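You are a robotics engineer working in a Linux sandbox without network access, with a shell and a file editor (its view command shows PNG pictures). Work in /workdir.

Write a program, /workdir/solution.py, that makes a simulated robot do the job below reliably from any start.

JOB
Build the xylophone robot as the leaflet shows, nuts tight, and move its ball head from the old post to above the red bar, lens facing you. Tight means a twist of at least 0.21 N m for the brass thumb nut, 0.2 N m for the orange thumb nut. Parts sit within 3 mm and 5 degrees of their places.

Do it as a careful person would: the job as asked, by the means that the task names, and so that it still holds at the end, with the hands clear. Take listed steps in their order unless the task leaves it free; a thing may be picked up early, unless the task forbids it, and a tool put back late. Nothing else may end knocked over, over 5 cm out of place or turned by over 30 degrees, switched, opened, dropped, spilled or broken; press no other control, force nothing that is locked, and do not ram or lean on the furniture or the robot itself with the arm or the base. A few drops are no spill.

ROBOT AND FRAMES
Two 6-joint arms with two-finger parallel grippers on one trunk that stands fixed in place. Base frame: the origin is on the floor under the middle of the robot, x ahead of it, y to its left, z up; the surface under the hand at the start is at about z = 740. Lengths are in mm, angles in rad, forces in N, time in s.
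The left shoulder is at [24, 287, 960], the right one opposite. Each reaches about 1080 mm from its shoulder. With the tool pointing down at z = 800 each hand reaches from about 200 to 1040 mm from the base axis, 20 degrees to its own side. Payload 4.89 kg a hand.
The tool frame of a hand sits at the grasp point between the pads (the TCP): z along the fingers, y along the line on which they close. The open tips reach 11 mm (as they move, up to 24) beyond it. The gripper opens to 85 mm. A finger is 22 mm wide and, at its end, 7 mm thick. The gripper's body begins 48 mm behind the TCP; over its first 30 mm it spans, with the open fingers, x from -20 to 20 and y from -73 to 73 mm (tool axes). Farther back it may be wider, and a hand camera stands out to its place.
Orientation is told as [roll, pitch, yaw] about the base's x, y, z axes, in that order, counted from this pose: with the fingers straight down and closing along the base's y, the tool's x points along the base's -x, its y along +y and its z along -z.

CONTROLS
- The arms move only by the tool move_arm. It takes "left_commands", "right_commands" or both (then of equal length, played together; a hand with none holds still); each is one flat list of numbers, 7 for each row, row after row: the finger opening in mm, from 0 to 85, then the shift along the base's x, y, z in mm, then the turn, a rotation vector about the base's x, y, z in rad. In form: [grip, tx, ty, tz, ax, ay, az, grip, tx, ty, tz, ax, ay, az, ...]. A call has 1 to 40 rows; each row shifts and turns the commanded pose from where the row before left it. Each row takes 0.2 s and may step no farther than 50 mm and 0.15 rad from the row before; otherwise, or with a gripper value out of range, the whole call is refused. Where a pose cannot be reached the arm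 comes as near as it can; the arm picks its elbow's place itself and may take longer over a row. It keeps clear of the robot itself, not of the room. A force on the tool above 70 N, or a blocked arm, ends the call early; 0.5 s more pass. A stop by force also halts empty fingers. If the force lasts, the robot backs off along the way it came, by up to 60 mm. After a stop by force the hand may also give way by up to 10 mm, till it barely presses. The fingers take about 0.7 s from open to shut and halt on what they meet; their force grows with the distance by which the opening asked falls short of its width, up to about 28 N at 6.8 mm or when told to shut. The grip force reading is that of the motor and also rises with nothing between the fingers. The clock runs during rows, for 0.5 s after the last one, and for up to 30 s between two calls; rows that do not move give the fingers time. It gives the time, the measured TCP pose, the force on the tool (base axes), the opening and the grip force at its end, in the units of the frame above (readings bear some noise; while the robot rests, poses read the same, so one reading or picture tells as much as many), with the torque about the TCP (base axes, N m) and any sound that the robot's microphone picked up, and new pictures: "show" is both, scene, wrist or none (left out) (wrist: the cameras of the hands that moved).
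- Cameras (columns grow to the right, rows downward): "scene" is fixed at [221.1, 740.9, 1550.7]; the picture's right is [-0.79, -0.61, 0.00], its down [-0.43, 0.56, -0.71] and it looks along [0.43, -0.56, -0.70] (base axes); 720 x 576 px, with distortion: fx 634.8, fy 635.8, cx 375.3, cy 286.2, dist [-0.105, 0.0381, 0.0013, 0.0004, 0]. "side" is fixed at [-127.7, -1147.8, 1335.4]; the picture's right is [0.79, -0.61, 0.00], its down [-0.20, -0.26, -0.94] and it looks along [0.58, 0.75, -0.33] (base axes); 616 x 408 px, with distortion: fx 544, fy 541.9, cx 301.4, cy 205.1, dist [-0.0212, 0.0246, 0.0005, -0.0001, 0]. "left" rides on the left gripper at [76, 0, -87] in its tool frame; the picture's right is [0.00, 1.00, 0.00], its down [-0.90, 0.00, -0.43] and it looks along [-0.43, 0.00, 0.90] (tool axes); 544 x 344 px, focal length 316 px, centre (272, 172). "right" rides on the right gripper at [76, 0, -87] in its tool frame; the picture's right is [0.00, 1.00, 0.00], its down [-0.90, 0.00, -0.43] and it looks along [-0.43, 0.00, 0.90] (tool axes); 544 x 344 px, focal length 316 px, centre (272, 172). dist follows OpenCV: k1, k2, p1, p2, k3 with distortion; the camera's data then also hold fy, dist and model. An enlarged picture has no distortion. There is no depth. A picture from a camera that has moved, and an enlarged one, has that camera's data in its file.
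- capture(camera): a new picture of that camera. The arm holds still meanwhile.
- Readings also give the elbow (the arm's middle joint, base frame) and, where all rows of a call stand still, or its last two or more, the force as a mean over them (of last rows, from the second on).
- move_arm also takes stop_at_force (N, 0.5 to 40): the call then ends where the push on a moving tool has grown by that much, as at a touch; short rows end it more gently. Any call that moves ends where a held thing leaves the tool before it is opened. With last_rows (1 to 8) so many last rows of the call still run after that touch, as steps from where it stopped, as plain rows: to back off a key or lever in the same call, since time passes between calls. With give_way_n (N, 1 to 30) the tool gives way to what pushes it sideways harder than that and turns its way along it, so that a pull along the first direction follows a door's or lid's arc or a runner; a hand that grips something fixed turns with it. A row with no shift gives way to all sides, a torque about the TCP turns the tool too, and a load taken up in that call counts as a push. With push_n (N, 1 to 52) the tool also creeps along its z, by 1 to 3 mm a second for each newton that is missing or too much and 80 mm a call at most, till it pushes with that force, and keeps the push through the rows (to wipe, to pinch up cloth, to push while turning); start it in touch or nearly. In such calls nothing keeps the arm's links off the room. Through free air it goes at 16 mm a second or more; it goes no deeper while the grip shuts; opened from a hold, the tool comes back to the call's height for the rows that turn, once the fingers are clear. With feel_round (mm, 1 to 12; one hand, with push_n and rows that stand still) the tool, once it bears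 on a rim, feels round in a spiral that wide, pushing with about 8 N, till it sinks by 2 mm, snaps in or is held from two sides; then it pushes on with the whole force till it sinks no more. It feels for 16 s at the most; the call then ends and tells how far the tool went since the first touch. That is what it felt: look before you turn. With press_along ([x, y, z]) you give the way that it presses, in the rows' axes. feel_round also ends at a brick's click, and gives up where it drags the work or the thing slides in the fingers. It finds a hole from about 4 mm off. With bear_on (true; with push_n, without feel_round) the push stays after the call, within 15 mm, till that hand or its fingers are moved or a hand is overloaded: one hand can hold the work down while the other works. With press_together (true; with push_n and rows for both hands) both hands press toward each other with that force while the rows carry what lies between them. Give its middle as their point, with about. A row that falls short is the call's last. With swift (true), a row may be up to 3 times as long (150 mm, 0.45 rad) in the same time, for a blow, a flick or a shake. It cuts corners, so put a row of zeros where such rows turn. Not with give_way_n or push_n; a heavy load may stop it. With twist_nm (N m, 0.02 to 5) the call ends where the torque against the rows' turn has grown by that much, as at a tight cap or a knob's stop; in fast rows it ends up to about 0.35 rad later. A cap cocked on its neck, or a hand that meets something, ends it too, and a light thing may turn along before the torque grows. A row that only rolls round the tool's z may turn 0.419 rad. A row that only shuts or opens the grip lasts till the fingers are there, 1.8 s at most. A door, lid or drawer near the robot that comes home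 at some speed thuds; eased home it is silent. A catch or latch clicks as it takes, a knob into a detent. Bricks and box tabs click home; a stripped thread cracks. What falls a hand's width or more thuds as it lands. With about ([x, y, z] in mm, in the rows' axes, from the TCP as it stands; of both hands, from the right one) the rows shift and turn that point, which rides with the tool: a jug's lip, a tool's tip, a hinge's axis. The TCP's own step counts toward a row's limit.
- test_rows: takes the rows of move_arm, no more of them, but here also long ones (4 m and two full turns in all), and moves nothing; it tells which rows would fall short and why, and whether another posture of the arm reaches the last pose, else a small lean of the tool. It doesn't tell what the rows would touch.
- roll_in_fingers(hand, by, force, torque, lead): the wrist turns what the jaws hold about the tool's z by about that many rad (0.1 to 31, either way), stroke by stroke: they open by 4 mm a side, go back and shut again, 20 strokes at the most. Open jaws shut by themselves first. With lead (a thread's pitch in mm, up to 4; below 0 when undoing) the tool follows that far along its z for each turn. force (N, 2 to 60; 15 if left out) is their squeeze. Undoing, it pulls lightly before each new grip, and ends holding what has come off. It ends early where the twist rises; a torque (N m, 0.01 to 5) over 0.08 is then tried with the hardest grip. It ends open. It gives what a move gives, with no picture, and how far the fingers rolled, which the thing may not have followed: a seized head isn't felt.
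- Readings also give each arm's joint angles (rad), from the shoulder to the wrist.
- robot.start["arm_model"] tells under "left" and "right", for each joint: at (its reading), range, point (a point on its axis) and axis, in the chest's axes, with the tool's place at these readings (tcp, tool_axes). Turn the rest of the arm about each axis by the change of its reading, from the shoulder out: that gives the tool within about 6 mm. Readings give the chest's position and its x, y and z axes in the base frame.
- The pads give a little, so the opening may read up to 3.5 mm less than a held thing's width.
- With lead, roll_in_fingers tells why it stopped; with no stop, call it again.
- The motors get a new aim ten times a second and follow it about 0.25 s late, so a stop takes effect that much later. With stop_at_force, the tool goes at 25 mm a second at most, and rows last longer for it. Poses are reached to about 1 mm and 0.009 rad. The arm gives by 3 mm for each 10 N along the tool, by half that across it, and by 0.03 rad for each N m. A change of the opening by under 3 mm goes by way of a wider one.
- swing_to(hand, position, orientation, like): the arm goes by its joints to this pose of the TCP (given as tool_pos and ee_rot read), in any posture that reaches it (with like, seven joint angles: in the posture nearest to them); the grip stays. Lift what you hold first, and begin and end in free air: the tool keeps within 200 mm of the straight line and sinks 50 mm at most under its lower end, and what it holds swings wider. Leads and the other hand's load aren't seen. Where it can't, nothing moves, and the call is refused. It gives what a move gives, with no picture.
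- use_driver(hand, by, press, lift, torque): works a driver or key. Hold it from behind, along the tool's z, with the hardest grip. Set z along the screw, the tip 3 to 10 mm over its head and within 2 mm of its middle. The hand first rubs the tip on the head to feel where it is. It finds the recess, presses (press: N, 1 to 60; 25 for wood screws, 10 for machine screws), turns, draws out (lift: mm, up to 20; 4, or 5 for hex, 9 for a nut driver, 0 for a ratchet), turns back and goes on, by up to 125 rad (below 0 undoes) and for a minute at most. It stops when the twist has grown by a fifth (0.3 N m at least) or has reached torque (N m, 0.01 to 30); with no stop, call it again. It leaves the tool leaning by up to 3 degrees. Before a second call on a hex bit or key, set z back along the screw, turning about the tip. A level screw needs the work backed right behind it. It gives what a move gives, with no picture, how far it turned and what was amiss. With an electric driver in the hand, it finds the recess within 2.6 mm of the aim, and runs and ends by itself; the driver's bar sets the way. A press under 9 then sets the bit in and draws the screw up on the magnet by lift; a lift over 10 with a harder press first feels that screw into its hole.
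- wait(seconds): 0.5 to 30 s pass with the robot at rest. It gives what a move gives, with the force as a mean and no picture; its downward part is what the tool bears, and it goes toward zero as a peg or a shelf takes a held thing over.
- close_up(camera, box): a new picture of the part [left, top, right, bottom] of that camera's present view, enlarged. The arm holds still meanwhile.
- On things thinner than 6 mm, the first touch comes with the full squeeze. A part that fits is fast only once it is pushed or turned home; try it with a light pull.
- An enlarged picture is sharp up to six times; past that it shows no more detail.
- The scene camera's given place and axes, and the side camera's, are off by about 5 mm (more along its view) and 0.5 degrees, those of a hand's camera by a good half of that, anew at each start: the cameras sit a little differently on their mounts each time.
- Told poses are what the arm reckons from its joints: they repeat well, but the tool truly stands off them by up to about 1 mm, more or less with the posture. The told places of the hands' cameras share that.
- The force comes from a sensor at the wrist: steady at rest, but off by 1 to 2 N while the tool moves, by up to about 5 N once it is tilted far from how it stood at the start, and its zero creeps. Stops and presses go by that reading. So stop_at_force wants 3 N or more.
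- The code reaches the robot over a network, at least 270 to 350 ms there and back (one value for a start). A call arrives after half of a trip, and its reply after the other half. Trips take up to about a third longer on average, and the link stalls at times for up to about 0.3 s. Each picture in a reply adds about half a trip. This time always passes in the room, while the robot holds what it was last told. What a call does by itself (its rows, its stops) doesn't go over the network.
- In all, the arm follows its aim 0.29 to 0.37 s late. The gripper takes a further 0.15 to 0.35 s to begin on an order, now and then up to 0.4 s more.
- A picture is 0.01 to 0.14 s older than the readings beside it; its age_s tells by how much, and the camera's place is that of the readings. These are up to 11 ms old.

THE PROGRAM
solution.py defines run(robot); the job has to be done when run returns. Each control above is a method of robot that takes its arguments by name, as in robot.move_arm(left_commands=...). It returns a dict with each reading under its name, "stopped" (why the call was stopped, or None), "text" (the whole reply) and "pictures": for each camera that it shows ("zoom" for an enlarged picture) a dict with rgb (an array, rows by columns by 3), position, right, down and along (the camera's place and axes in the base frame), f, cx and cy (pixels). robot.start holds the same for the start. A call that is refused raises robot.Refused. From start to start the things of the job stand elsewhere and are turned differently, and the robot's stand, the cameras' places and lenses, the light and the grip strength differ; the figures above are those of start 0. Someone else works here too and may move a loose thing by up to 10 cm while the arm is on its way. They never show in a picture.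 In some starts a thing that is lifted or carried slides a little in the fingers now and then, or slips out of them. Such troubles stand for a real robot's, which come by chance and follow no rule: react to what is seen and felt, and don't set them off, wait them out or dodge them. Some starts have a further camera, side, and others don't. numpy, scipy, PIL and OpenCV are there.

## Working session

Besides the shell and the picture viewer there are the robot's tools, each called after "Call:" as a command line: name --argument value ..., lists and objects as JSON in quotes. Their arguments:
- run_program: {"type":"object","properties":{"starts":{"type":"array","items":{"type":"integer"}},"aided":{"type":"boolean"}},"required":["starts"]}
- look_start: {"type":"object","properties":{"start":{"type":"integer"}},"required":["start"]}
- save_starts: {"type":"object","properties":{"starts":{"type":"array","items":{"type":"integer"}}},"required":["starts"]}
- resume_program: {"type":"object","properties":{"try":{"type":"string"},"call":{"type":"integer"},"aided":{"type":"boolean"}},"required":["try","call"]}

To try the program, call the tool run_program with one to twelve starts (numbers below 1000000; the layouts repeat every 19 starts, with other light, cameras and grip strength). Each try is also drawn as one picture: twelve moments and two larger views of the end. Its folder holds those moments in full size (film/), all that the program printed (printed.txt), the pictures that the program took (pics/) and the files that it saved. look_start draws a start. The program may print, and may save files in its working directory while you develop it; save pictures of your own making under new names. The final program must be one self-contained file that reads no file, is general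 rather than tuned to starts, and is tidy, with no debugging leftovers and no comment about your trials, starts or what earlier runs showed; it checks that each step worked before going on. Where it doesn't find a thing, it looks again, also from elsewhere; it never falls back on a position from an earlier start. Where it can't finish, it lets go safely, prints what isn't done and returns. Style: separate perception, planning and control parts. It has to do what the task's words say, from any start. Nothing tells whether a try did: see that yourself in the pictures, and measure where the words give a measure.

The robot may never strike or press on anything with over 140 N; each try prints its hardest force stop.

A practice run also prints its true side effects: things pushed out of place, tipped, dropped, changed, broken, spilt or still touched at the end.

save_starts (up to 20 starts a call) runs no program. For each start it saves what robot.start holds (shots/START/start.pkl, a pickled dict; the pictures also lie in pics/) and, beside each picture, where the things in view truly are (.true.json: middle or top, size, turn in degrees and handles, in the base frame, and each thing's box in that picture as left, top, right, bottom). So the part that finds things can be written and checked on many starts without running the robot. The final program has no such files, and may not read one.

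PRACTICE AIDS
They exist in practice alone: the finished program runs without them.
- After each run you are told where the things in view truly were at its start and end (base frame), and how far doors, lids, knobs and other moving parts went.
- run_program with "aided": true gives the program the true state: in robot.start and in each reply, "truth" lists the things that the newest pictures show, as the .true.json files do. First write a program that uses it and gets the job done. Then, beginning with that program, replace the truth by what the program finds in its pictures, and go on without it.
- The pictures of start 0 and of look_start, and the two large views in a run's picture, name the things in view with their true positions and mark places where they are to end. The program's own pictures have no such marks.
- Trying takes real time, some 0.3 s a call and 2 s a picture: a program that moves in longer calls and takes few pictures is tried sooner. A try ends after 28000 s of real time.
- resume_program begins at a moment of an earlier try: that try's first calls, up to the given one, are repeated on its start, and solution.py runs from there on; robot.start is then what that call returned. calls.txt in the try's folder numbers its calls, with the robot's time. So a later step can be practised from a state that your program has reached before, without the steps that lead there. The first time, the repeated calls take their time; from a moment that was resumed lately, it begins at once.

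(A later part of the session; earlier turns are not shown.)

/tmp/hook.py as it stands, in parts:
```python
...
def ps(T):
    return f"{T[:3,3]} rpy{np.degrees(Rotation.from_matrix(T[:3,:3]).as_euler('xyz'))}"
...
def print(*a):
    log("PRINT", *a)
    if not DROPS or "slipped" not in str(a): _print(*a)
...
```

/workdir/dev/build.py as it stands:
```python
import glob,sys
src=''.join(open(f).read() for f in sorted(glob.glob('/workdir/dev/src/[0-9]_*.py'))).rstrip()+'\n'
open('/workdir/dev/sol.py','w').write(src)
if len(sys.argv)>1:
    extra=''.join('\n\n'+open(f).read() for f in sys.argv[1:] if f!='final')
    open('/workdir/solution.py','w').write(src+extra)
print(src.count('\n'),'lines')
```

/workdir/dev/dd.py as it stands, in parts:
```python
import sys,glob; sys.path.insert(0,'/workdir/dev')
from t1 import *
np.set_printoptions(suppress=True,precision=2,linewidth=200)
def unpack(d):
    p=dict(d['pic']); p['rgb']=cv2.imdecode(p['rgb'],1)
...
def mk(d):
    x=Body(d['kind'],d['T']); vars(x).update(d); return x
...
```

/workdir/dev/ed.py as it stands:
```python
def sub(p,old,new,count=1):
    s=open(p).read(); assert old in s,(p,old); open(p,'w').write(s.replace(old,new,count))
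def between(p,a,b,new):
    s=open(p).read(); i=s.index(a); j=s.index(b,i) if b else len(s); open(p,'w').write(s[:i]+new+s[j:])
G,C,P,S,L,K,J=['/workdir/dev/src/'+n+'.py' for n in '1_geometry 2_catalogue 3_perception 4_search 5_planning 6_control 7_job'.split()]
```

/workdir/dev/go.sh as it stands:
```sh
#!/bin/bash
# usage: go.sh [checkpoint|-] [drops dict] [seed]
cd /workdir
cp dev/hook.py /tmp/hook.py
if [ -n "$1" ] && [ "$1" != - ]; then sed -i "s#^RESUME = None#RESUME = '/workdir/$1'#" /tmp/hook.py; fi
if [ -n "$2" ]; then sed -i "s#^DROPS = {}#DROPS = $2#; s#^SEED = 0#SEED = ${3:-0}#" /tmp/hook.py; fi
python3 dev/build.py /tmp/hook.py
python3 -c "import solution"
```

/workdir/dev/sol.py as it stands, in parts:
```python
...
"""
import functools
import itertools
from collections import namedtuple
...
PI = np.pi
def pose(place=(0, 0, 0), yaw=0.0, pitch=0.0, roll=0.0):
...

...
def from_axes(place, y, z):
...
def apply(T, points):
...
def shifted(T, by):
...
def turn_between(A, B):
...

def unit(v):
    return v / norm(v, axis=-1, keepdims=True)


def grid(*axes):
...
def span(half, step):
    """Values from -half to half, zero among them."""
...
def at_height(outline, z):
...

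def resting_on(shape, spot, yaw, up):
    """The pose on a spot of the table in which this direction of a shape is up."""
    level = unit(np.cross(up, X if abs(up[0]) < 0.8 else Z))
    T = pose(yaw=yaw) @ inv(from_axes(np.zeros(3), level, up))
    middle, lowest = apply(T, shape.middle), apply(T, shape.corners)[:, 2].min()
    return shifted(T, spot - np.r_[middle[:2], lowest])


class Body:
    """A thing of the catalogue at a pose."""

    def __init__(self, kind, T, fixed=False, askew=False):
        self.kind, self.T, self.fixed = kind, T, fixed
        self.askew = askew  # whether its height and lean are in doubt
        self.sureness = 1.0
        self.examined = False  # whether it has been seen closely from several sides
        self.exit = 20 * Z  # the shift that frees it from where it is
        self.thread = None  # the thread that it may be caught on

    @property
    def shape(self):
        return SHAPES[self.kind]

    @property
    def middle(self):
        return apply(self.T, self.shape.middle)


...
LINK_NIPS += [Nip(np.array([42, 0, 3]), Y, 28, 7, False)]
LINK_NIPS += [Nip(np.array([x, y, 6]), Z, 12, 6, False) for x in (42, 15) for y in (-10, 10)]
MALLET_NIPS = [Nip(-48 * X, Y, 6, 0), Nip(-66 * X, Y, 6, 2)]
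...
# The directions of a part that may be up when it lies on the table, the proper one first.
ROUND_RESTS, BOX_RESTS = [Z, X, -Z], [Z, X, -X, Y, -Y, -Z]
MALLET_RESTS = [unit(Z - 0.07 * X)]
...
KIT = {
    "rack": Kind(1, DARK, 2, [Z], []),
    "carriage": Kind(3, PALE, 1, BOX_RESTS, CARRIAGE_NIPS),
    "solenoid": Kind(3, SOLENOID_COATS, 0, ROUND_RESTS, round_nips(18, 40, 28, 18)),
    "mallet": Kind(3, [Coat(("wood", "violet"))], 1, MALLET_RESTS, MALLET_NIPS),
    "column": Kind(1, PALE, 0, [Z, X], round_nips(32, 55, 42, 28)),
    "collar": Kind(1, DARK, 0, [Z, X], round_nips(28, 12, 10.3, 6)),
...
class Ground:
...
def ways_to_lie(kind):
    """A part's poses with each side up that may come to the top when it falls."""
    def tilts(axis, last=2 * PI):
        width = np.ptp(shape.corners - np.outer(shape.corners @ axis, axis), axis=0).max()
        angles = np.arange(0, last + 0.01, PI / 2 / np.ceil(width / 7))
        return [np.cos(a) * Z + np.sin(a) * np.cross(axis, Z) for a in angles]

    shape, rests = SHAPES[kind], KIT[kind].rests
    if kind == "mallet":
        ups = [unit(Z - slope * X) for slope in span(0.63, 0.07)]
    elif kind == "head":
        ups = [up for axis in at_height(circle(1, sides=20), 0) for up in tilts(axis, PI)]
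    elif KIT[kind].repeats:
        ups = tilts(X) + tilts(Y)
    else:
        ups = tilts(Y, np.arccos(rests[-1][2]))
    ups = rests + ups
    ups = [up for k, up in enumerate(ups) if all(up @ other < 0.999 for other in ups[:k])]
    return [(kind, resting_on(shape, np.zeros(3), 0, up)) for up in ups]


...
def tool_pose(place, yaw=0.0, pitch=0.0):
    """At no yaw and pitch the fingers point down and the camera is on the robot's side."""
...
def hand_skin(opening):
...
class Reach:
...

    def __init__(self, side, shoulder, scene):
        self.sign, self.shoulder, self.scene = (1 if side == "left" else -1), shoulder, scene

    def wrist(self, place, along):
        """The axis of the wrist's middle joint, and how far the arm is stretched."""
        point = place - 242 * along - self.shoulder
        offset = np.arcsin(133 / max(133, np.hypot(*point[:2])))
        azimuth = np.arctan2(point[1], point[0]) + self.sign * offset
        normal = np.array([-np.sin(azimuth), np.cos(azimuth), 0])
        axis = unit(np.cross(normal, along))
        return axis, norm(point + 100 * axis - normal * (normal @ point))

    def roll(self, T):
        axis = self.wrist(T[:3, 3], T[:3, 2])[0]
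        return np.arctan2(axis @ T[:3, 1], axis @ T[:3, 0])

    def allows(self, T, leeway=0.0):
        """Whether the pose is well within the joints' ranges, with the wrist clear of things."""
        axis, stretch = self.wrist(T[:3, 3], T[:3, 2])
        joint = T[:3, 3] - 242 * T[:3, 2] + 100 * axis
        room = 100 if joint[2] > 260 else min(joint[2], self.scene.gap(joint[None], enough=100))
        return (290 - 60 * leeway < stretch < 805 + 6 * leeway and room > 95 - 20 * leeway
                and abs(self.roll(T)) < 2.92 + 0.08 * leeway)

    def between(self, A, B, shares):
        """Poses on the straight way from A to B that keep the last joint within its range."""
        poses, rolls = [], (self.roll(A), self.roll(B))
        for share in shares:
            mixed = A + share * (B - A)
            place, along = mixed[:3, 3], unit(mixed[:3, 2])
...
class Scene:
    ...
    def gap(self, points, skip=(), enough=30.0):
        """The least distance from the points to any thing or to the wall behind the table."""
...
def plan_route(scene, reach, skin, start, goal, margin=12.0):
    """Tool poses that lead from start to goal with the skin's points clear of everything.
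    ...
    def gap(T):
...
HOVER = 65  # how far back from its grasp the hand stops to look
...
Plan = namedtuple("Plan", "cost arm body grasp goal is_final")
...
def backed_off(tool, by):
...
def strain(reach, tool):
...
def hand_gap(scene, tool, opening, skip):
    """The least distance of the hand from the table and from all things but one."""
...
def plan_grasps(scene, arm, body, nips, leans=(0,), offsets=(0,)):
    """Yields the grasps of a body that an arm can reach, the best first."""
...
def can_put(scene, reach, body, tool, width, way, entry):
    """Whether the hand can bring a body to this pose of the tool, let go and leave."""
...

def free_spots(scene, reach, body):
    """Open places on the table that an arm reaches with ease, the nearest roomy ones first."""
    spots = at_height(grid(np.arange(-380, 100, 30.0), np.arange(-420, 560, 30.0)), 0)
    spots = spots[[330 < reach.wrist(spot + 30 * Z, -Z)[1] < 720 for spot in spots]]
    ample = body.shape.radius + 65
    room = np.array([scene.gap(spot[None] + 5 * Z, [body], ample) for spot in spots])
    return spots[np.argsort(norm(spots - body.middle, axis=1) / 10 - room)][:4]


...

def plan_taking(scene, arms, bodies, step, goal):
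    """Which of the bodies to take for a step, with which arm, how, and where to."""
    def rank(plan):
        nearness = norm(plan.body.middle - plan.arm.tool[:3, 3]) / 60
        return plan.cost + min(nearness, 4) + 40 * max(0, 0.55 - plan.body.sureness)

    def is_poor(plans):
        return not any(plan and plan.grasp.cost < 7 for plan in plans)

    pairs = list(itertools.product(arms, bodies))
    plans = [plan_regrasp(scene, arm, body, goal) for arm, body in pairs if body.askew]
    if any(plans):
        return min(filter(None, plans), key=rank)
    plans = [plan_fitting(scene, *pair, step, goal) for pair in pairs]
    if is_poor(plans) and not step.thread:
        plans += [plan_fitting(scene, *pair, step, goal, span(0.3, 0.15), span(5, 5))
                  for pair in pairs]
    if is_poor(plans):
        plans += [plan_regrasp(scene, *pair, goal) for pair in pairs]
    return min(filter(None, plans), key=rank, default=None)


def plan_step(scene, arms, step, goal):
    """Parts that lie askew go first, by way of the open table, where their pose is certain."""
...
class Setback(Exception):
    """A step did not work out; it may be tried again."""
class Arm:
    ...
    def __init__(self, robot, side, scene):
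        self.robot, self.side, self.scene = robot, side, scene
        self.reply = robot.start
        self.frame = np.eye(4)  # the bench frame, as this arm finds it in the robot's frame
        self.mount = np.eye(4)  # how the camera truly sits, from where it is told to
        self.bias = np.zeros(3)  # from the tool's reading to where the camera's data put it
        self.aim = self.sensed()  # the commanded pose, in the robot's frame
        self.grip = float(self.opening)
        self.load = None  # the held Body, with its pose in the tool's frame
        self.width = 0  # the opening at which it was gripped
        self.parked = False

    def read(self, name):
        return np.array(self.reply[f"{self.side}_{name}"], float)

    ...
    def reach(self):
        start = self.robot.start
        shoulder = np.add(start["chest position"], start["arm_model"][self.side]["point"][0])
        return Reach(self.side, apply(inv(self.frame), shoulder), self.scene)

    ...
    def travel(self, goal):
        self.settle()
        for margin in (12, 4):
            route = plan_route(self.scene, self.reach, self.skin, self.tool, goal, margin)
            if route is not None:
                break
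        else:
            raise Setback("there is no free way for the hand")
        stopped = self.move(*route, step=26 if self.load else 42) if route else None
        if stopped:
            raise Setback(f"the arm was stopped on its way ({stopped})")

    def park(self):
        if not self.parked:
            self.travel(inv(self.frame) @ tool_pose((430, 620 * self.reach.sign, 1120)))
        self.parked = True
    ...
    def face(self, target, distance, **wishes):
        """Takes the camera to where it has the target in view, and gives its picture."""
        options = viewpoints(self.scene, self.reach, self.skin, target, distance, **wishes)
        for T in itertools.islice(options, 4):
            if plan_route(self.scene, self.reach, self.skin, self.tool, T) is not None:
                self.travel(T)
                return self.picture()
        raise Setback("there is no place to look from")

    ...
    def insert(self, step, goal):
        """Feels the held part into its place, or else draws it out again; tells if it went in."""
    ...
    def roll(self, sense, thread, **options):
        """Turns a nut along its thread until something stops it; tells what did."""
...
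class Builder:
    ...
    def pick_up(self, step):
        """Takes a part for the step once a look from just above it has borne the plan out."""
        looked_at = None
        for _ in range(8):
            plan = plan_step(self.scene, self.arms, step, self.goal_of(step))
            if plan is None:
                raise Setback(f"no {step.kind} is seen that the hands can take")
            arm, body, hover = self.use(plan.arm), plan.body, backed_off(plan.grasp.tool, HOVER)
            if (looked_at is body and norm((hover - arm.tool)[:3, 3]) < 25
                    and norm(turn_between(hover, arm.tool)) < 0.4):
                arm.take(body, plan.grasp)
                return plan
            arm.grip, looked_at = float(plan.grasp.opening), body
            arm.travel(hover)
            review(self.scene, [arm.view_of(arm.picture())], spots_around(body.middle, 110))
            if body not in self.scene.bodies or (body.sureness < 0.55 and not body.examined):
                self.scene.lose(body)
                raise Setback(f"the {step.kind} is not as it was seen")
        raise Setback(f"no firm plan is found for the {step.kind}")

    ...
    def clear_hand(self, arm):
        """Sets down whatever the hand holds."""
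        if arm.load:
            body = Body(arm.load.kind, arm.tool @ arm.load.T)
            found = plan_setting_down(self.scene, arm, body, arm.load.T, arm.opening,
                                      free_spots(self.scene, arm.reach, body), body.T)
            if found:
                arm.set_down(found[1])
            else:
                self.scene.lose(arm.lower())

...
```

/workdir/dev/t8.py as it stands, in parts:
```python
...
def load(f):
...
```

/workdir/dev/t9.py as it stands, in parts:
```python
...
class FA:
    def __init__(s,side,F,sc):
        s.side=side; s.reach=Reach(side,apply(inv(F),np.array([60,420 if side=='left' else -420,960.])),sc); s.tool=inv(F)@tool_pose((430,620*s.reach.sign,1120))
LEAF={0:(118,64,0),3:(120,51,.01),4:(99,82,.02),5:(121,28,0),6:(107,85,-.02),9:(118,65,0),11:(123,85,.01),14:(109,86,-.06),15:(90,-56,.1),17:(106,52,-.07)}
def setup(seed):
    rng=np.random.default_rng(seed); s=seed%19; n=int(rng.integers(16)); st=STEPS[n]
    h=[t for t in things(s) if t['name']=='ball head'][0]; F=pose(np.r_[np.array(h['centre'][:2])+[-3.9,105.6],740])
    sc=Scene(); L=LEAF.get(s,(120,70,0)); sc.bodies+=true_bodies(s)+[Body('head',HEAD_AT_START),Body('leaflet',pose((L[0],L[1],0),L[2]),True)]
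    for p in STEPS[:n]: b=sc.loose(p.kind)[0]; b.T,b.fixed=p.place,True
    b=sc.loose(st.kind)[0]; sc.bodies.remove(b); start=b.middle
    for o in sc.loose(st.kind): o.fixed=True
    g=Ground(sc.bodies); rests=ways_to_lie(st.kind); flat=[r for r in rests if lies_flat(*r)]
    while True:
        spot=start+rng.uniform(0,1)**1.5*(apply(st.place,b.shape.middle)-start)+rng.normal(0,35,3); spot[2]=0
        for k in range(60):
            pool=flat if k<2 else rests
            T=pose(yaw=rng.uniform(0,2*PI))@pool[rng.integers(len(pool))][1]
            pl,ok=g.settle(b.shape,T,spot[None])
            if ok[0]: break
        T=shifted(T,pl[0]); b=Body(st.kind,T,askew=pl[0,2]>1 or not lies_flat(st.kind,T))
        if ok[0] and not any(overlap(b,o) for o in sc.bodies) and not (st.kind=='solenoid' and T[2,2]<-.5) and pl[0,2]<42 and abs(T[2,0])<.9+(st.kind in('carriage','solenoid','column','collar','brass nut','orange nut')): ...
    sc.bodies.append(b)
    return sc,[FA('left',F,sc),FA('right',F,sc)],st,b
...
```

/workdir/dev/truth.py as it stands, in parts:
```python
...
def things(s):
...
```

```bash
cd /workdir; sed -n '305,318p' runs/022_start0/calls.txt | cut -c1-260; cat > /tmp/a.py <<'E'
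import sys; sys.path.insert(0,'/workdir/dev')
from t8 import *
import cProfile,pstats
for n in (312,314,316):
    sc,arms,st,goal=load(f'runs/022_start0/d_0{n}_plan.pkl')
    pr=cProfile.Profile(); pr.enable(); p=plan_step(sc,arms,st,goal); pr.disable()
    h=backed_off(p.grasp.tool,HOVER); print(ps(arms[0].tool),'|',ps(h),p.arm.reach.roll(h),p.arm.reach.wrist(h[:3,3],h[:3,2]), p.arm.reach.roll(arms[0].tool))
pstats.Stats(pr).sort_stats('cumtime').print_stats(22)
E
OMP_NUM_THREADS=1 python3 /tmp/a.py | cut -c1-200
```

```text
305 870.0 s close_up
306 871.5 s move_arm
307 873.9 s move_arm
308 875.9 s move_arm
309 878.0 s move_arm
310 914.0 s move_arm
311 920.8 s move_arm
312 921.1 s capture
313 950.1 s move_arm
314 950.5 s capture
315 979.0 s move_arm
316 979.4 s capture
317 1007.6 s move_arm
318 1008.0 s capture
[-285.99 -165.01  120.52] rpy[157.88 -36.9   63.46] | [-284.32 -240.29   77.87] rpy[159.89 -41.18  58.56] -1.0665866924458478 (array([-0.41,  0.91,  0.09]), np.float64(786.0694905233514)) -1.047594737
[-285.96 -164.97  120.65] rpy[157.77 -36.78  63.46] | [-284.32 -240.29   77.87] rpy[159.89 -41.18  58.56] -1.0665866924458478 (array([-0.41,  0.91,  0.09]), np.float64(786.0694905233514)) -1.049501573
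[-286.   -165.    120.66] rpy[157.77 -36.78  63.46] | [-284.32 -240.29   77.87] rpy[159.89 -41.18  58.56] -1.0665866924458478 (array([-0.41,  0.91,  0.09]), np.float64(786.0694905233514)) -1.049425224
         26309020 function calls (26309018 primitive calls) in 46.137 seconds

   Ordered by: cumulative time
   List reduced from 162 to 22 due to restriction <22>

   ncalls  tottime  percall  cumtime  percall filename:lineno(function)
        1    0.000    0.000   46.143   46.143 /workdir/dev/sol.py:1452(plan_step)
        2    0.001    0.000   46.143   23.071 /workdir/dev/sol.py:1430(plan_taking)
        2    0.092    0.046   46.142   23.071 /workdir/dev/sol.py:1414(plan_regrasp)
     1047    1.056    0.001   33.610    0.032 /workdir/dev/sol.py:1385(plan_setting_down)
     1052    0.064    0.000   11.942    0.011 /workdir/dev/sol.py:1336(plan_grasps)
    31712    0.683    0.000   11.320    0.000 /workdir/dev/sol.py:256(resting_on)
    86958    2.618    0.000   11.182    0.000 /workdir/dev/sol.py:1140(wrist)
    35716    0.209    0.000    9.733    0.000 /workdir/dev/sol.py:1295(strain)
    10151    1.705    0.000    9.029    0.001 /workdir/dev/sol.py:1199(gap)
     8599    0.056    0.000    8.810    0.001 /workdir/dev/sol.py:1300(hand_gap)
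     2815    0.051    0.000    7.340    0.003 /workdir/dev/sol.py:1322(free_grasps)
    35716    1.886    0.000    5.880    0.000 /workdir/dev/sol.py:58(turn_between)
    42496    0.324    0.000    5.343    0.000 /workdir/dev/sol.py:1149(roll)
     1224    0.014    0.000    4.214    0.003 /workdir/dev/sol.py:1349(can_put)
     2183    0.009    0.000    4.186    0.002 {built-in method builtins.all}
     4252    0.010    0.000    3.861    0.001 /workdir/dev/sol.py:1328(<genexpr>)
   446099    3.766    0.000    3.766    0.000 {method 'reduce' of 'numpy.ufunc' objects}
    35716    0.236    0.000    3.611    0.000 /workdir/dev/sol.py:42(from_axes)
```

```bash
cd /workdir; cat > solution.py <<'E'
import numpy as np
def run(robot):
    r=robot.start
    print(r['text'][:1500])
    r=robot.move_arm(left_commands=[36,0,-25,-14,0,0,0]*3,show='scene'); print(r['text'][:1500])
    r=robot.test_rows(left_commands=[36,0,-75,-42,0,0,0]); print(r['text'][:1500])
E
```

```text
(no output)
```

Call:
resume_program --try "022_start0" --call 311

```text
start 0: the program ran to its end; ended at 924 s after 2 calls; force stops 0; side effects: none; picture: runs/023_start0/film.png
truly, at the start (base frame, mm): neck column middle [796.0, -100.0, 767.0], turned 95.0 degrees; lower neck link middle [724.0, -340.0, 758.0], turned -100.0 degrees; upper neck link middle [468.0, -219.0, 758.0], turned 35.0 degrees; head collar middle [854.0, -477.0, 746.0], turned -106.0 degrees; ball head middle [740.0, -221.0, 832.0], turned 180.0 degrees; striker carriage middle [885.0, 444.0, 755.0], turned 137.0 degrees; striker solenoid middle [791.0, 103.0, 760.0], turned 140.0 degrees; striker mallet middle [647.0, 215.0, 757.0], turned -92.0 degrees; striker carriage middle [367.0, 315.0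, 755.0], turned 115.0 degrees; striker solenoid middle [760.0, 174.0, 760.0], turned -57.0 degrees; striker mallet middle [649.0, 277.0, 757.0], turned -92.0 degrees; striker carriage middle [678.0, 403.0, 755.0], turned -73.0 degrees; striker solenoid middle [749.0, 269.0, 760.0], turned 153.0 degrees; striker mallet middle [652.0, 339.0, 757.0], turned -92.0 degrees; brass thumb nut middle [627.0, -420.0, 747.0], turned -157.0 degrees; orange thumb nut middle [699.0, -509.0, 747.0], turned -49.0 degrees
truly, at the end (base frame, mm): neck column middle [736.0, -116.0, 807.0], turned 111.0 degrees; lower neck link middle [705.0, -147.0, 851.0], turned -135.0 degrees; upper neck link middle [468.0, -219.0, 758.0], turned 35.0 degrees; head collar middle [854.0, -477.0, 746.0], turned -106.0 degrees; ball head middle [740.0, -221.0, 832.0], turned 180.0 degrees; striker carriage middle [739.0, 49.0, 795.0], turned -91.0 degrees; striker solenoid middle [755.0, 115.0, 815.0], turned 126.0 degrees; striker mallet middle [676.0, -17.0, 801.0], turned -91.0 degrees; striker carriage middle [739.0, 115.0, 795.0], turned -90.0 degrees; striker solenoid middle [755.0, 49.0, 815.0], turned -6.0 degrees; striker mallet middle [676.0, 115.0, 801.0], turned -90.0 degrees; striker carriage middle [739.0, -17.0, 795.0], turned -90.0 degrees; striker solenoid middle [755.0, -16.0, 815.0], turned 138.0 degrees; striker mallet middle [676.0, 49.0, 801.0], turned -90.0 degrees; brass thumb nut middle [503.0, -324.0, 754.0], turned -45.0 degrees; orange thumb nut middle [699.0, -509.0, 747.0], turned -49.0 degrees
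time: 920.8
left_tool_pos: [451.1, -280.7, 859.5]
left_ee_rot: [0.386, 0.644, -2.031]
left_contact_force: [0.5, -0.3, -0.2]
left_ft_torque: [0.05, 0.09, 0.11]
left_gripper_width: 42.8
left_grip_force: 0.1
left_joint angles: [1.096, 0.967, 0.0, 1.021, 1.951, 2.306, -1.052]
left_elbow: [212.9, 105.1, 1201.0]
left hand out of reach, approached as far as the arm can: row 28 (row 28: the arm would meet the other arm; short by 11.0 mm and 0.017 rad)
right_tool_pos: [430.0, -620.5, 1120.8]
right_ee_rot: [-0.004, -0.004, 0.001]
right_contact_force: [0.3, -0.1, -0.2]
right_ft_torque: [0.02, 0.06, 0.02]
right_gripper_width: 37.6
right_grip_force: 0.1
right_joint angles: [-0.82, -0.223, 0.0, 1.824, 1.606, 1.571, -0.822]
right_elbow: [1.2, -346.9, 1373.9]
left joints allow a turn about the tool's z of: [1.92, -4.014]
chest position: [-0.1, -0.1, 960.1]
chest axes: [[1.0, -0.0001, 0.0], [0.0001, 1.0, 0.0], [0.0, 0.0, 1.0]]
time: 922.7
left_tool_pos: [451.1, -280.6, 859.6]
left_ee_rot: [0.387, 0.642, -2.032]
left_contact_force: [0.5, -0.1, -0.3]
left_ft_torque: [0.02, 0.08, 0.1]
left_gripper_width: 36.9
left_grip_force: 0.1
left_joint angles: [1.096, 0.965, 0.0, 1.023, 1.957, 2.306, -1.054]
left_elbow: [213.1, 106.1, 1202.2]
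left hand out of reach, approached as far as the arm can: row 1 (row 1: the arm would meet the other arm; short by 29.0 mm and 0.0 rad)
right_tool_pos: [430.1, -620.3, 1120.8]
right_ee_rot: [-0.004, -0.004, 0.001]
right_contact_force: [0.5, -0.1, -0.1]
right_ft_torque: [0.01, 0.07, 0.01]
right_gripper_width: 37.6
right_grip_force: 0.2
right_joint angles: [-0.82, -0.223, 0.0, 1.824, 1.606, 1.571, -0.822]
right_elbow: [1.0, -347.0, 1375.0]
left joints allow a turn about the tool's z of: [1.92, -4.014]
chest position: [-0.1, 0.0, 960.1]
chest axes: [[1.0, 0.0, 0.0], [0.0, 1.0, 0.0], [0.0, 0.0, 1.0]]
left hand would fall short: row 1 (row 1: the arm would meet the other arm; short by 86.0 mm and 0.0 rad; no clear posture reaches the last pose from here; it does with the tool turned by [-0.192, 0.157, -0.087] rad about the base axes)
```

```bash
cd /workdir; cat > /tmp/a.py <<'E'
import sys; sys.path.insert(0,'/workdir/dev')
from t8 import *
sc,arms,st,goal=load(f'runs/022_start0/d_0312_plan.pkl')
T=arms[0].tool; r=arms[0].reach; p=T[:3,3]-242*T[:3,2]; ax=r.wrist(T[:3,3],T[:3,2])[0]
print(p-r.shoulder,p+100*ax-r.shoulder, T[:3,2], r.shoulder)
import pickle; d=pickle.load(open('shots/0/start.pkl','rb')); print(d['arm_model']['left']['point'], d['chest position'])
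E
OMP_NUM_THREADS=1 python3 /tmp/a.py | cut -c1-300; grep -c "out of reach" runs/0*/calls.txt | grep -v ":0"
```

```text
[ 247.22 -781.71   78.66] [ 202.03 -692.59   82.58] [ 0.59  0.33 -0.74] [-674.87  536.99  221.15]
[[60.0, 420.0, 0.0], [24.4, 286.7, 0.0], [24.4, 286.7, 0.0], [97.6, 402.7, 423.0], [475.7, 301.6, 401.9], [442.9, 178.9, 401.9], [539.6, 153.0, 302.0]] [-0.1, 0.0, 960.1]
```

```bash
cd /workdir; cat > /tmp/e.py <<'E'
import sys; sys.path.insert(0,'/workdir/dev')
from ed import *
sub(G,"import functools\n","import contextlib\nimport functools\n")
between(G,"def resting_on(","class Body:",'''def resting(shape, up):
    """The pose on the table, with its middle over the origin, in which this side of a shape is up."""
    T = inv(from_axes(np.zeros(3), unit(np.cross(up, X if abs(up[0]) < 0.8 else Z)), up))
    return shifted(T, -np.r_[apply(T, shape.middle)[:2], (shape.corners @ up).min()])


''')
sub(S,"resting_on(shape, np.zeros(3), 0, up)","resting(shape, up)")
sub(L,'''    def __init__(self, side, shoulder, scene):
        self.sign, self.shoulder, self.scene = (1 if side == "left" else -1), shoulder, scene
''','''    def __init__(self, side, shoulder, scene, missed):
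        self.sign, self.shoulder, self.scene = (1 if side == "left" else -1), shoulder, scene
        self.missed = missed  # poses that the arm has fallen short of
''')
between(L,"    def wrist(self","    def between(",'''    def wrist(self, place, along):
        """The axis of the wrist's middle joint, and how far the arm is stretched."""
        point = place - 242 * along - self.shoulder
        offset = np.arcsin(133 / max(133, np.hypot(*point[:2])))
        azimuth = np.arctan2(point[1], point[0]) + self.sign * offset
        x, y = -np.sin(azimuth), np.cos(azimuth)
        normal, axis = np.array([x, y, 0]), np.array([[0, 0, y], [0, 0, -x], [-y, x, 0]]) @ along
        axis /= norm(axis)
        return axis, norm(point + 100 * axis - normal * (normal @ point))

    def roll(self, T):
        axis = self.wrist(T[:3, 3], T[:3, 2])[0]
        return np.arctan2(axis @ T[:3, 1], axis @ T[:3, 0])

    def allows(self, T, leeway=0.0):
        """Whether the pose is well within the joints' ranges, with the wrist clear of things."""
        axis, stretch = self.wrist(T[:3, 3], T[:3, 2])
        wrist = T[:3, 3] - 242 * T[:3, 2]
        joint = wrist + 100 * axis
        room = 100 if joint[2] > 260 else min(joint[2], self.scene.gap(joint[None], enough=100))
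        return (290 - 60 * leeway < stretch < 805 + 6 * leeway and room > 95 - 20 * leeway
                and abs(self.roll(T)) < 2.92 + 0.08 * leeway
                and self.sign * (self.shoulder - wrist)[1] < 680 + 50 * leeway
                and (leeway or not any(is_near(T, other, 40) for other in self.missed)))

''')
sub(G,'''def unit(v):''','''def is_near(A, B, distance, angle=0.4):
    return norm((A - B)[:3, 3]) < distance and norm(turn_between(A, B)) < angle


def unit(v):''')
between(L,"def free_spots(","def plan_taking(",'''def free_places(scene, reach, body):
    """Poses on the open table that an arm reaches with ease, near the body, with their drawbacks."""
    spots = at_height(grid(np.arange(-380, 100, 30.0), np.arange(-420, 560, 30.0)), 0)
    spots = spots[[330 < reach.wrist(spot + 30 * Z, -Z)[1] < 720 and reach.allows(tool_pose(spot + 30 * Z))
                   for spot in spots]]
    room = np.array([scene.gap(spot[None] + 5 * Z, [body], body.shape.radius + 65) for spot in spots])
    spots = spots[np.argsort(norm(spots - body.middle, axis=1) / 10 - room)][:4]
    return [(k, pose(spot, yaw)) for k, spot in enumerate(spots) for yaw in span(PI, PI / 4)[1:]]


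def plan_setting_down(scene, reach, body, held, width, places, liked, budget=np.inf):
    """Where to set down a body that is at this pose in the tool, as upright and as liked as can be.

    A link may be left leaning so far that it tips over onto its underside, and a nut or the
    collar a few mm over the table, if the fingertips touch first.
    """
    across, options = held[1, :3], []
    ups, hand = KIT[body.kind].rests, apply(inv(held), hand_skin(int(width + 8)))
    if not KIT[body.kind].repeats and abs(across[2]) < 0.5:
        ups = [Z, unit(np.cross(across, Z)), unit(np.cross(Z, across)), -Z]
    elif body.kind.endswith("link"):
        ups = ups + [unit(0.8 * Z + side) for side in (Y, -Y)] + [unit(Z + X), unit(Z - X)]
    for up in ups:
        rise = max(0, (body.shape.corners @ up).min() - (hand @ up).min() + 1.6)
        lean = np.arccos(np.clip(-up @ held[2, :3], -1, 1))
        no_gain = up[2] < min(0.9, body.T[2, 2] + 0.5)
        least = 20 * norm(up - Z) + rise + 2 * lean + 40 * no_gain
        if least > budget or lean > 1.1 or rise > (6 if body.shape.radius < 20 else 0):
            continue
        rest = resting(body.shape, up)
        for drawback, place in places:
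            goal = place @ rest
            tool = shifted(goal @ inv(held), rise * Z)
            drawback += KIT[body.kind].repeats * norm((liked - goal)[:3, :3]) / 2
            drawback += 3 * (1 - goal[:2, 2] @ unit(reach.shoulder[:2] - place[:2, 3]))
            options.append((least + drawback + strain(reach, tool), goal, tool))
    for cost, goal, tool in sorted(options, key=by_cost):
        if cost < budget and can_put(scene, reach, body, tool, width, -Z, 0):
            return cost, goal
    return None


def plan_regrasp(scene, arm, body, goal):
    """The best way for an arm to take a body to an open place, and to right it if it lies."""
    plan, reach = None, arm.reach
    places = free_places(scene, reach, body)
    for grasp in plan_grasps(scene, arm, body, KIT[body.kind].nips, span(1.05, 0.15), span(5, 5)):
        budget = plan.cost - grasp.cost - 3 if plan else np.inf
        if budget < (4 if body.T[2, 2] > -0.5 else 30):
            break
        held = inv(grasp.tool) @ body.T
        found = plan_setting_down(scene, reach, body, held, grasp.width, places, goal, budget)
        if found:
            plan = Plan(grasp.cost + found[0] + 1, arm, body, grasp, found[1], False)
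    return plan


''')
sub(K,'''        self.parked = False

''','''        self.parked = False
        self.missed = []  # poses that it has fallen short of

''')
sub(K,"shoulder), self.scene)","shoulder), self.scene, self.missed)")
sub(K,'''            raise Setback(f"the arm was stopped on its way ({stopped})")
''','''            raise Setback(f"the arm was stopped on its way ({stopped})")
        if not is_near(self.tool, goal, 8, 0.06):
            self.missed.append(goal)
            raise Setback("the arm fell short of where it was to go")
''')
sub(K,'''            if plan_route(self.scene, self.reach, self.skin, self.tool, T) is not None:
                self.travel(T)
''','''            with contextlib.suppress(Setback):
                self.travel(T)
''')
sub(J,'''            if (looked_at is body and norm((hover - arm.tool)[:3, 3]) < 25
                    and norm(turn_between(hover, arm.tool)) < 0.4):
''','''            if looked_at is body and is_near(hover, arm.tool, 25):
''')
sub(J,'''            found = plan_setting_down(self.scene, arm, body, arm.load.T, arm.opening,
                                      free_spots(self.scene, arm.reach, body), body.T)
''','''            found = plan_setting_down(self.scene, arm.reach, body, arm.load.T, arm.opening,
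                                      free_places(self.scene, arm.reach, body), body.T)
''')
E
python3 /tmp/e.py; python3 dev/build.py; sed -i 's/420,960.\])),sc)/420,960.])),sc,[])/' dev/t3.py dev/t8.py dev/t9.py
export OMP_NUM_THREADS=1; (python3 dev/t9.py l 0 4 13 15 1 7 10 11 > /tmp/t9a.txt 2>&1 &); timeout 550 python3 dev/t9.py l 17 151 166 154 174 22 23 152; sleep 5; cat /tmp/t9a.txt; python3 dev/t8.py runs/022_start0/d_0{297,309}_plan.pkl
```

```text
1999 lines
17 brass nut at [  86.7 -390.8    7.5] up [ 0.  0. -1.] | r w29 l0.8 ->0.0 | r w29 l0.8 ->1.0 | r w29 l0.0 OK 8s
151 brass nut at [-147.8 -156.7   14.6] up [1. 0. 0.] | l w29 l0.6 ->1.0 | l w29 l0.0 OK 9s
166 collar at [ 87.2 -85.   13.8] up [1. 0. 0.] | r w12 l0.1 ->0.0 | r w28 l0.8 ->1.0 | r w28 l0.0 OK 8s
154 solenoid 2 at [47.4 67.1 22. ] up [0.5 0.  0.9] | l w18 l0.5 ->1.0 | l w18 l0.0 OK 35s
174 solenoid 3 at [ 23.7 258.3  47.9] up [1. 0. 0.] | l w40 l0.0 ->0.0 | l w18 l0.6 ->1.0 | l w18 l0.0 OK 22s
22 upper link at [ -40.9 -123.1   34.9] up [ 0.   0.3 -1. ] | r w28 l0.9 ->0.0 | r w28 l0.9 ->1.0 | r w28 l0.0 OK 8s
23 carriage 1 at [ 28.2 110.4  59.4] up [ 0.  -0.8 -0.6] | l w61 l0.0 ->0.0 | l w61 l0.6 ->1.0 | l w28 l0.0 OK 2s
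152 lower link at [-123.2  -45.7   42.5] up [ 0.  -0.9 -0.4] | r w12 l0.4 ->0.6 | r w28 l0.0 OK 9s
0 orange nut at [ -17.9 -343.2   12.6] up [1. 0. 0.] | r w25.5 l0.8 ->1.0 | r w25.5 l0.0 OK 3s
4 brass nut at [ 194.6 -170.8    7.5] up [ 0.  0. -1.] | r w29 l1.1 ->0.0 | r w29 l0.8 ->1.0 | r w29 l0.0 OK 6s
13 collar at [ -33.4 -417.4   13.8] up [1. 0. 0.] | r w28 l0.6 ->1.0 | r w28 l0.0 OK 2s
15 collar at [-169.8  -92.1   19.8] up [1. 0. 0.] | l w28 l0.9 ->1.0 | l w28 l0.0 OK 18s
1 mallet 2 at [-53.8 138.4  59.5] up [-0.4  0.   0.9] | l w6 l0.3 ->1.0 | l w6 l0.0 OK 2s
7 head at [-112.   -46.9   57. ] up [0. 0. 1.] | r w57 l0.4 ->1.0 | r w56 l0.0 OK 5s
10 upper link at [-110.9  -69.1   39.8] up [ 0.2  0.  -1. ] | r w28 l0.8 ->0.0 | r w28 l0.0 ->0.7 | r w28 l0.0 OK 16s
11 carriage 3 at [-54.8 408.2  35.8] up [ 0.   0.3 -1. ] | l w28 l0.7 ->0.0 | l w28 l0.3 ->0.0 | l w28 l0.3 ->0.0 | l w28 l0.3 ->0.0 | l w28 l0.3 ->0.0 | ENDLESS 9s
022_start0/d_0297_plan.pkl brass nut [('[-380.68 -210.22   15.  ] rpy[180.     0.     0.21]', False)] -> right final False cost 42.6 w 29 lean 1.05 at [  6.62 -11.47  -9.87] goal [-224.7  -204.7    14.46] rpy[-90. -30. 135.] 5s
022_start0/d_0309_plan.pkl brass nut [('[-224.7  -204.7    14.46] rpy[-90. -30. 135.]', False)] -> right final False cost 75.8 w 29 lean 0.30 at [  9.48 -16.42   8.03] goal [-224.7  -204.7    14.46] rpy[-90. -30. 135.] 7s
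```

```bash
cd /workdir; cat > /tmp/e.py <<'E'
import sys; sys.path.insert(0,'/workdir/dev')
from ed import *
sub(L,'''def plan_setting_down(''','''def can_right(scene, reach, body, goal):
    """Whether the hand could lean in from the top of a body that lies on its side at this pose."""
    place, yaw = apply(goal, body.shape.middle) + 15 * Z, np.arctan2(goal[1, 2], goal[0, 2])
    return any(reach.allows(T) and reach.allows(backed_off(T, HOVER + 20))
               and hand_gap(scene, T, 50, body) > 1
               for T in (tool_pose(place, yaw, 0.8), tool_pose(place, yaw + PI, -0.8)))


def plan_setting_down(''')
sub(L,"            drawback += 3 * (1 - goal[:2, 2] @ unit(reach.shoulder[:2] - place[:2, 3]))\n","")
sub(L,'''        if cost < budget and can_put(scene, reach, body, tool, width, -Z, 0):
''','''        if (cost < budget and can_put(scene, reach, body, tool, width, -Z, 0)
                and (abs(goal[2, 2]) > 0.5 or can_right(scene, reach, body, goal))):
''')
sub(L,"budget = plan.cost - grasp.cost - 3 if plan else np.inf","budget = plan.cost - grasp.cost - 6 if plan else np.inf")
sub(L,"if budget < (4 if body.T[2, 2] > -0.5 else 30):","if budget < (2 if body.T[2, 2] > -0.5 else 30):")
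sub(L,"Plan(grasp.cost + found[0] + 1,","Plan(grasp.cost + found[0] + 4,")
E
python3 /tmp/e.py; python3 dev/build.py
export OMP_NUM_THREADS=1; python3 dev/t8.py runs/022_start0/d_0{297,309}_plan.pkl; cat > /tmp/flat.py <<'E'
import sys; sys.path.insert(0,'/workdir/dev')
s=open('/workdir/dev/t9.py').read().replace("rng.uniform(0,1)**1.5*","rng.uniform(0,.35)*").replace("n=int(rng.integers(16))","n=[0,3,6,9,10,11,12,13,14,15,2,5,8][seed%13]").replace("if ok[0] and not","if ok[0] and T[2,2]<(.9 if st.kind not in ('mallet','head') else 2) and not")
exec(s)
E
(timeout 560 python3 /tmp/flat.py 300 400 > /tmp/t9a.txt 2>&1 &); timeout 540 python3 /tmp/flat.py 400 500 > /tmp/t9b.txt 2>&1;  cat /tmp/t9a.txt /tmp/t9b.txt | wc -l;  cat /tmp/t9a.txt /tmp/t9b.txt | grep -E "NO|END|Error" | cut -c1-200
```

```text
2007 lines
022_start0/d_0297_plan.pkl brass nut [('[-380.68 -210.22   15.  ] rpy[180.     0.     0.21]', False)] -> right final False cost 45.3 w 29 lean 0.90 at [  7.76  -7.76 -11.89] goal [-230.   -202.5    14.58] rpy[ -90.  -45. -180.] 2s
022_start0/d_0309_plan.pkl brass nut [('[-224.7  -204.7    14.46] rpy[-90. -30. 135.]', False)] -> right final False cost 79.5 w 29 lean 0.30 at [  9.48 -16.42   8.03] goal [-230.   -202.5    14.46] rpy[ -90.  -30. -180.] 5s
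88
310 solenoid 3 at [-245.   258.8    8.8] up [1. 0. 0.] | l w18 l0.8 ->-1.0 | l w18 l0.3 ->-1.0 | l w18 l0.3 ->-1.0 | l w18 l0.3 ->-1.0 | l w18 l0.3 ->-1.0 | ENDLESS 109s
313 solenoid 1 at [110.7  95.2   8.8] up [1. 0. 0.] | NOPLAN 3s
323 solenoid 3 at [ 71.9 366.3   8.8] up [1. 0. 0.] | l w18 l0.6 ->-1.0 | l w18 l0.0 ->-1.0 | l w18 l0.0 ->-1.0 | l w18 l0.0 ->-1.0 | l w18 l0.0 ->-1.0 | ENDLESS 129s
326 solenoid 1 at [71.3 34.1  8.8] up [1. 0. 0.] | NOPLAN 42s
329 lower link at [   5.5 -163.    13.8] up [ 0. -1.  0.] | NOPLAN 2s
334 head at [ -35.  -117.8   64. ] up [-0.2 -0.3 -0.9] | NOPLAN 68s
417 solenoid 1 at [-376.3  448.7    8.8] up [1. 0. 0.] | r w18 l0.6 ->-1.0 | r w18 l0.0 ->-1.0 | r w18 l0.0 ->-1.0 | r w18 l0.0 ->-1.0 | r w18 l0.0 ->-1.0 | ENDLESS 68s
425 head at [-20.8 -73.6  66.1] up [-0.3  0.2 -0.9] | NOPLAN 56s
440 solenoid 3 at [ 34.3 362.6   8.8] up [1. 0. 0.] | l w18 l0.6 ->-1.0 | l w18 l0.0 ->-1.0 | l w18 l0.0 ->-1.0 | l w18 l0.0 ->-1.0 | l w18 l0.0 ->-1.0 | ENDLESS 165s
```

```bash
cd /workdir; pkill -f flat.py; cat > /tmp/e.py <<'E'
import sys; sys.path.insert(0,'/workdir/dev')
from ed import *
sub(L,"body.shape.middle) + 15 * Z, np","body.shape.middle) + 25 * Z, np")
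sub(L,"ups = [Z, unit(np.cross(across, Z)), unit(np.cross(Z, across)), -Z]","ups = [Z, unit(np.cross(across, Z)), unit(np.cross(Z, across)), *ups[2:]]")
sub(C,"ROUND_RESTS, BOX_RESTS = [Z, X, -Z], [Z, X, -X, Y, -Y, -Z]","ROLLER_RESTS, NUT_RESTS, BOX_RESTS = [Z, X], [Z, X, -Z], [Z, X, -X, Y, -Y, -Z]")
sub(C,"SOLENOID_COATS, 0, ROUND_RESTS","SOLENOID_COATS, 0, ROLLER_RESTS")
sub(C,"0, ROUND_RESTS","0, NUT_RESTS",2)
sub(C,"0, [Z, X], round","0, ROLLER_RESTS, round",2)
sub(C,"for x in (42, 15) for y","for x in (42, 15, 62) for y")
sub(S,"ups = tilts(Y, np.arccos(rests[-1][2]))",'ups = tilts(Y, PI / 2 if kind in ("column", "collar") else PI)')
E
python3 /tmp/e.py; python3 dev/build.py
export OMP_NUM_THREADS=1; (python3 /tmp/flat.py l 310 313 323 329 > /tmp/t9a.txt 2>&1 &); python3 /tmp/flat.py l 326 417 440; sleep 15; cat /tmp/t9a.txt;  dev/go.sh runs/018_start0/ck_229.pkl "{'brass nut':-2,'upper link':-2,'orange nut':-1,'collar':-1,'head':1}" 1
```

```text
2007 lines
326 solenoid 1 at [66.9 11.6  8.8] up [1. 0. 0.] | r w18 l0.0 ->0.0 | r w18 l0.6 ->1.0 | r w18 l0.0 OK 9s
417 solenoid 1 at [-313.6  495.4    8.8] up [1. 0. 0.] | l w18 l0.6 ->0.0 | l w18 l0.6 ->1.0 | l w18 l0.0 OK 6s
440 solenoid 3 at [-17.7 383.4   8.8] up [1. 0. 0.] | l w18 l0.6 ->1.0 | l w18 l0.0 OK 3s
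310 solenoid 3 at [-270.1  326.3    8.8] up [1. 0. 0.] | l w18 l1.1 ->1.0 | l w18 l0.0 OK 3s
313 solenoid 1 at [110.7  95.2   8.8] up [1. 0. 0.] | l w18 l0.3 ->0.0 | l w18 l0.6 ->1.0 | l w18 l0.0 OK 6s
323 solenoid 3 at [ 69.6 447.6   8.8] up [1. 0. 0.] | l w18 l0.6 ->1.0 | l w18 l0.0 OK 3s
329 lower link at [   5.5 -163.    13.8] up [ 0. -1.  0.] | r w12 l0.4 ->0.6 | r w28 l0.0 OK 4s
2007 lines
```

Call:
resume_program --try "018_start0" --call 229

```text
start 0: the program ran to its end; ended at 1664 s after 319 calls; force stops 0; side effects: none; picture: runs/024_start0/film.png
truly, at the start (base frame, mm): neck column middle [796.0, -100.0, 767.0], turned 95.0 degrees; lower neck link middle [724.0, -340.0, 758.0], turned -100.0 degrees; upper neck link middle [468.0, -219.0, 758.0], turned 35.0 degrees; head collar middle [854.0, -477.0, 746.0], turned -106.0 degrees; ball head middle [740.0, -221.0, 832.0], turned 180.0 degrees; striker carriage middle [885.0, 444.0, 755.0], turned 137.0 degrees; striker solenoid middle [791.0, 103.0, 760.0], turned 140.0 degrees; striker mallet middle [647.0, 215.0, 757.0], turned -92.0 degrees; striker carriage middle [367.0, 315.0, 755.0], turned 115.0 degrees; striker solenoid middle [760.0, 174.0, 760.0], turned -57.0 degrees; striker mallet middle [649.0, 277.0, 757.0], turned -92.0 degrees; striker carriage middle [678.0, 403.0, 755.0], turned -73.0 degrees; striker solenoid middle [749.0, 269.0, 760.0], turned 153.0 degrees; striker mallet middle [652.0, 339.0, 757.0], turned -92.0 degrees; brass thumb nut middle [627.0, -420.0, 747.0], turned -157.0 degrees; orange thumb nut middle [699.0, -509.0, 747.0], turned -49.0 degrees
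truly, at the end (base frame, mm): neck column middle [736.0, -116.0, 807.0], turned 111.0 degrees; lower neck link middle [706.0, -146.0, 853.0], turned -135.0 degrees; upper neck link middle [646.0, -145.0, 865.0], turned 134.0 degrees; head collar middle [617.0, -115.0, 865.0], turned -128.0 degrees; ball head middle [615.0, -115.0, 897.0], turned -90.0 degrees; striker carriage middle [739.0, 49.0, 795.0], turned -91.0 degrees; striker solenoid middle [755.0, 115.0, 815.0], turned 126.0 degrees; striker mallet middle [676.0, -17.0, 801.0], turned -91.0 degrees; striker carriage middle [739.0, 115.0, 795.0], turned -90.0 degrees; striker solenoid middle [755.0, 49.0, 815.0], turned -6.0 degrees; striker mallet middle [676.0, 115.0, 801.0], turned -90.0 degrees; striker carriage middle [739.0, -17.0, 795.0], turned -90.0 degrees; striker solenoid middle [755.0, -16.0, 815.0], turned 138.0 degrees; striker mallet middle [676.0, 49.0, 801.0], turned -90.0 degrees; brass thumb nut middle [736.0, -116.0, 854.0], turned -142.0 degrees; orange thumb nut middle [676.0, -176.0, 866.0], turned 125.0 degrees
the orange nut is not as it was seen
the xylophone robot is built
```

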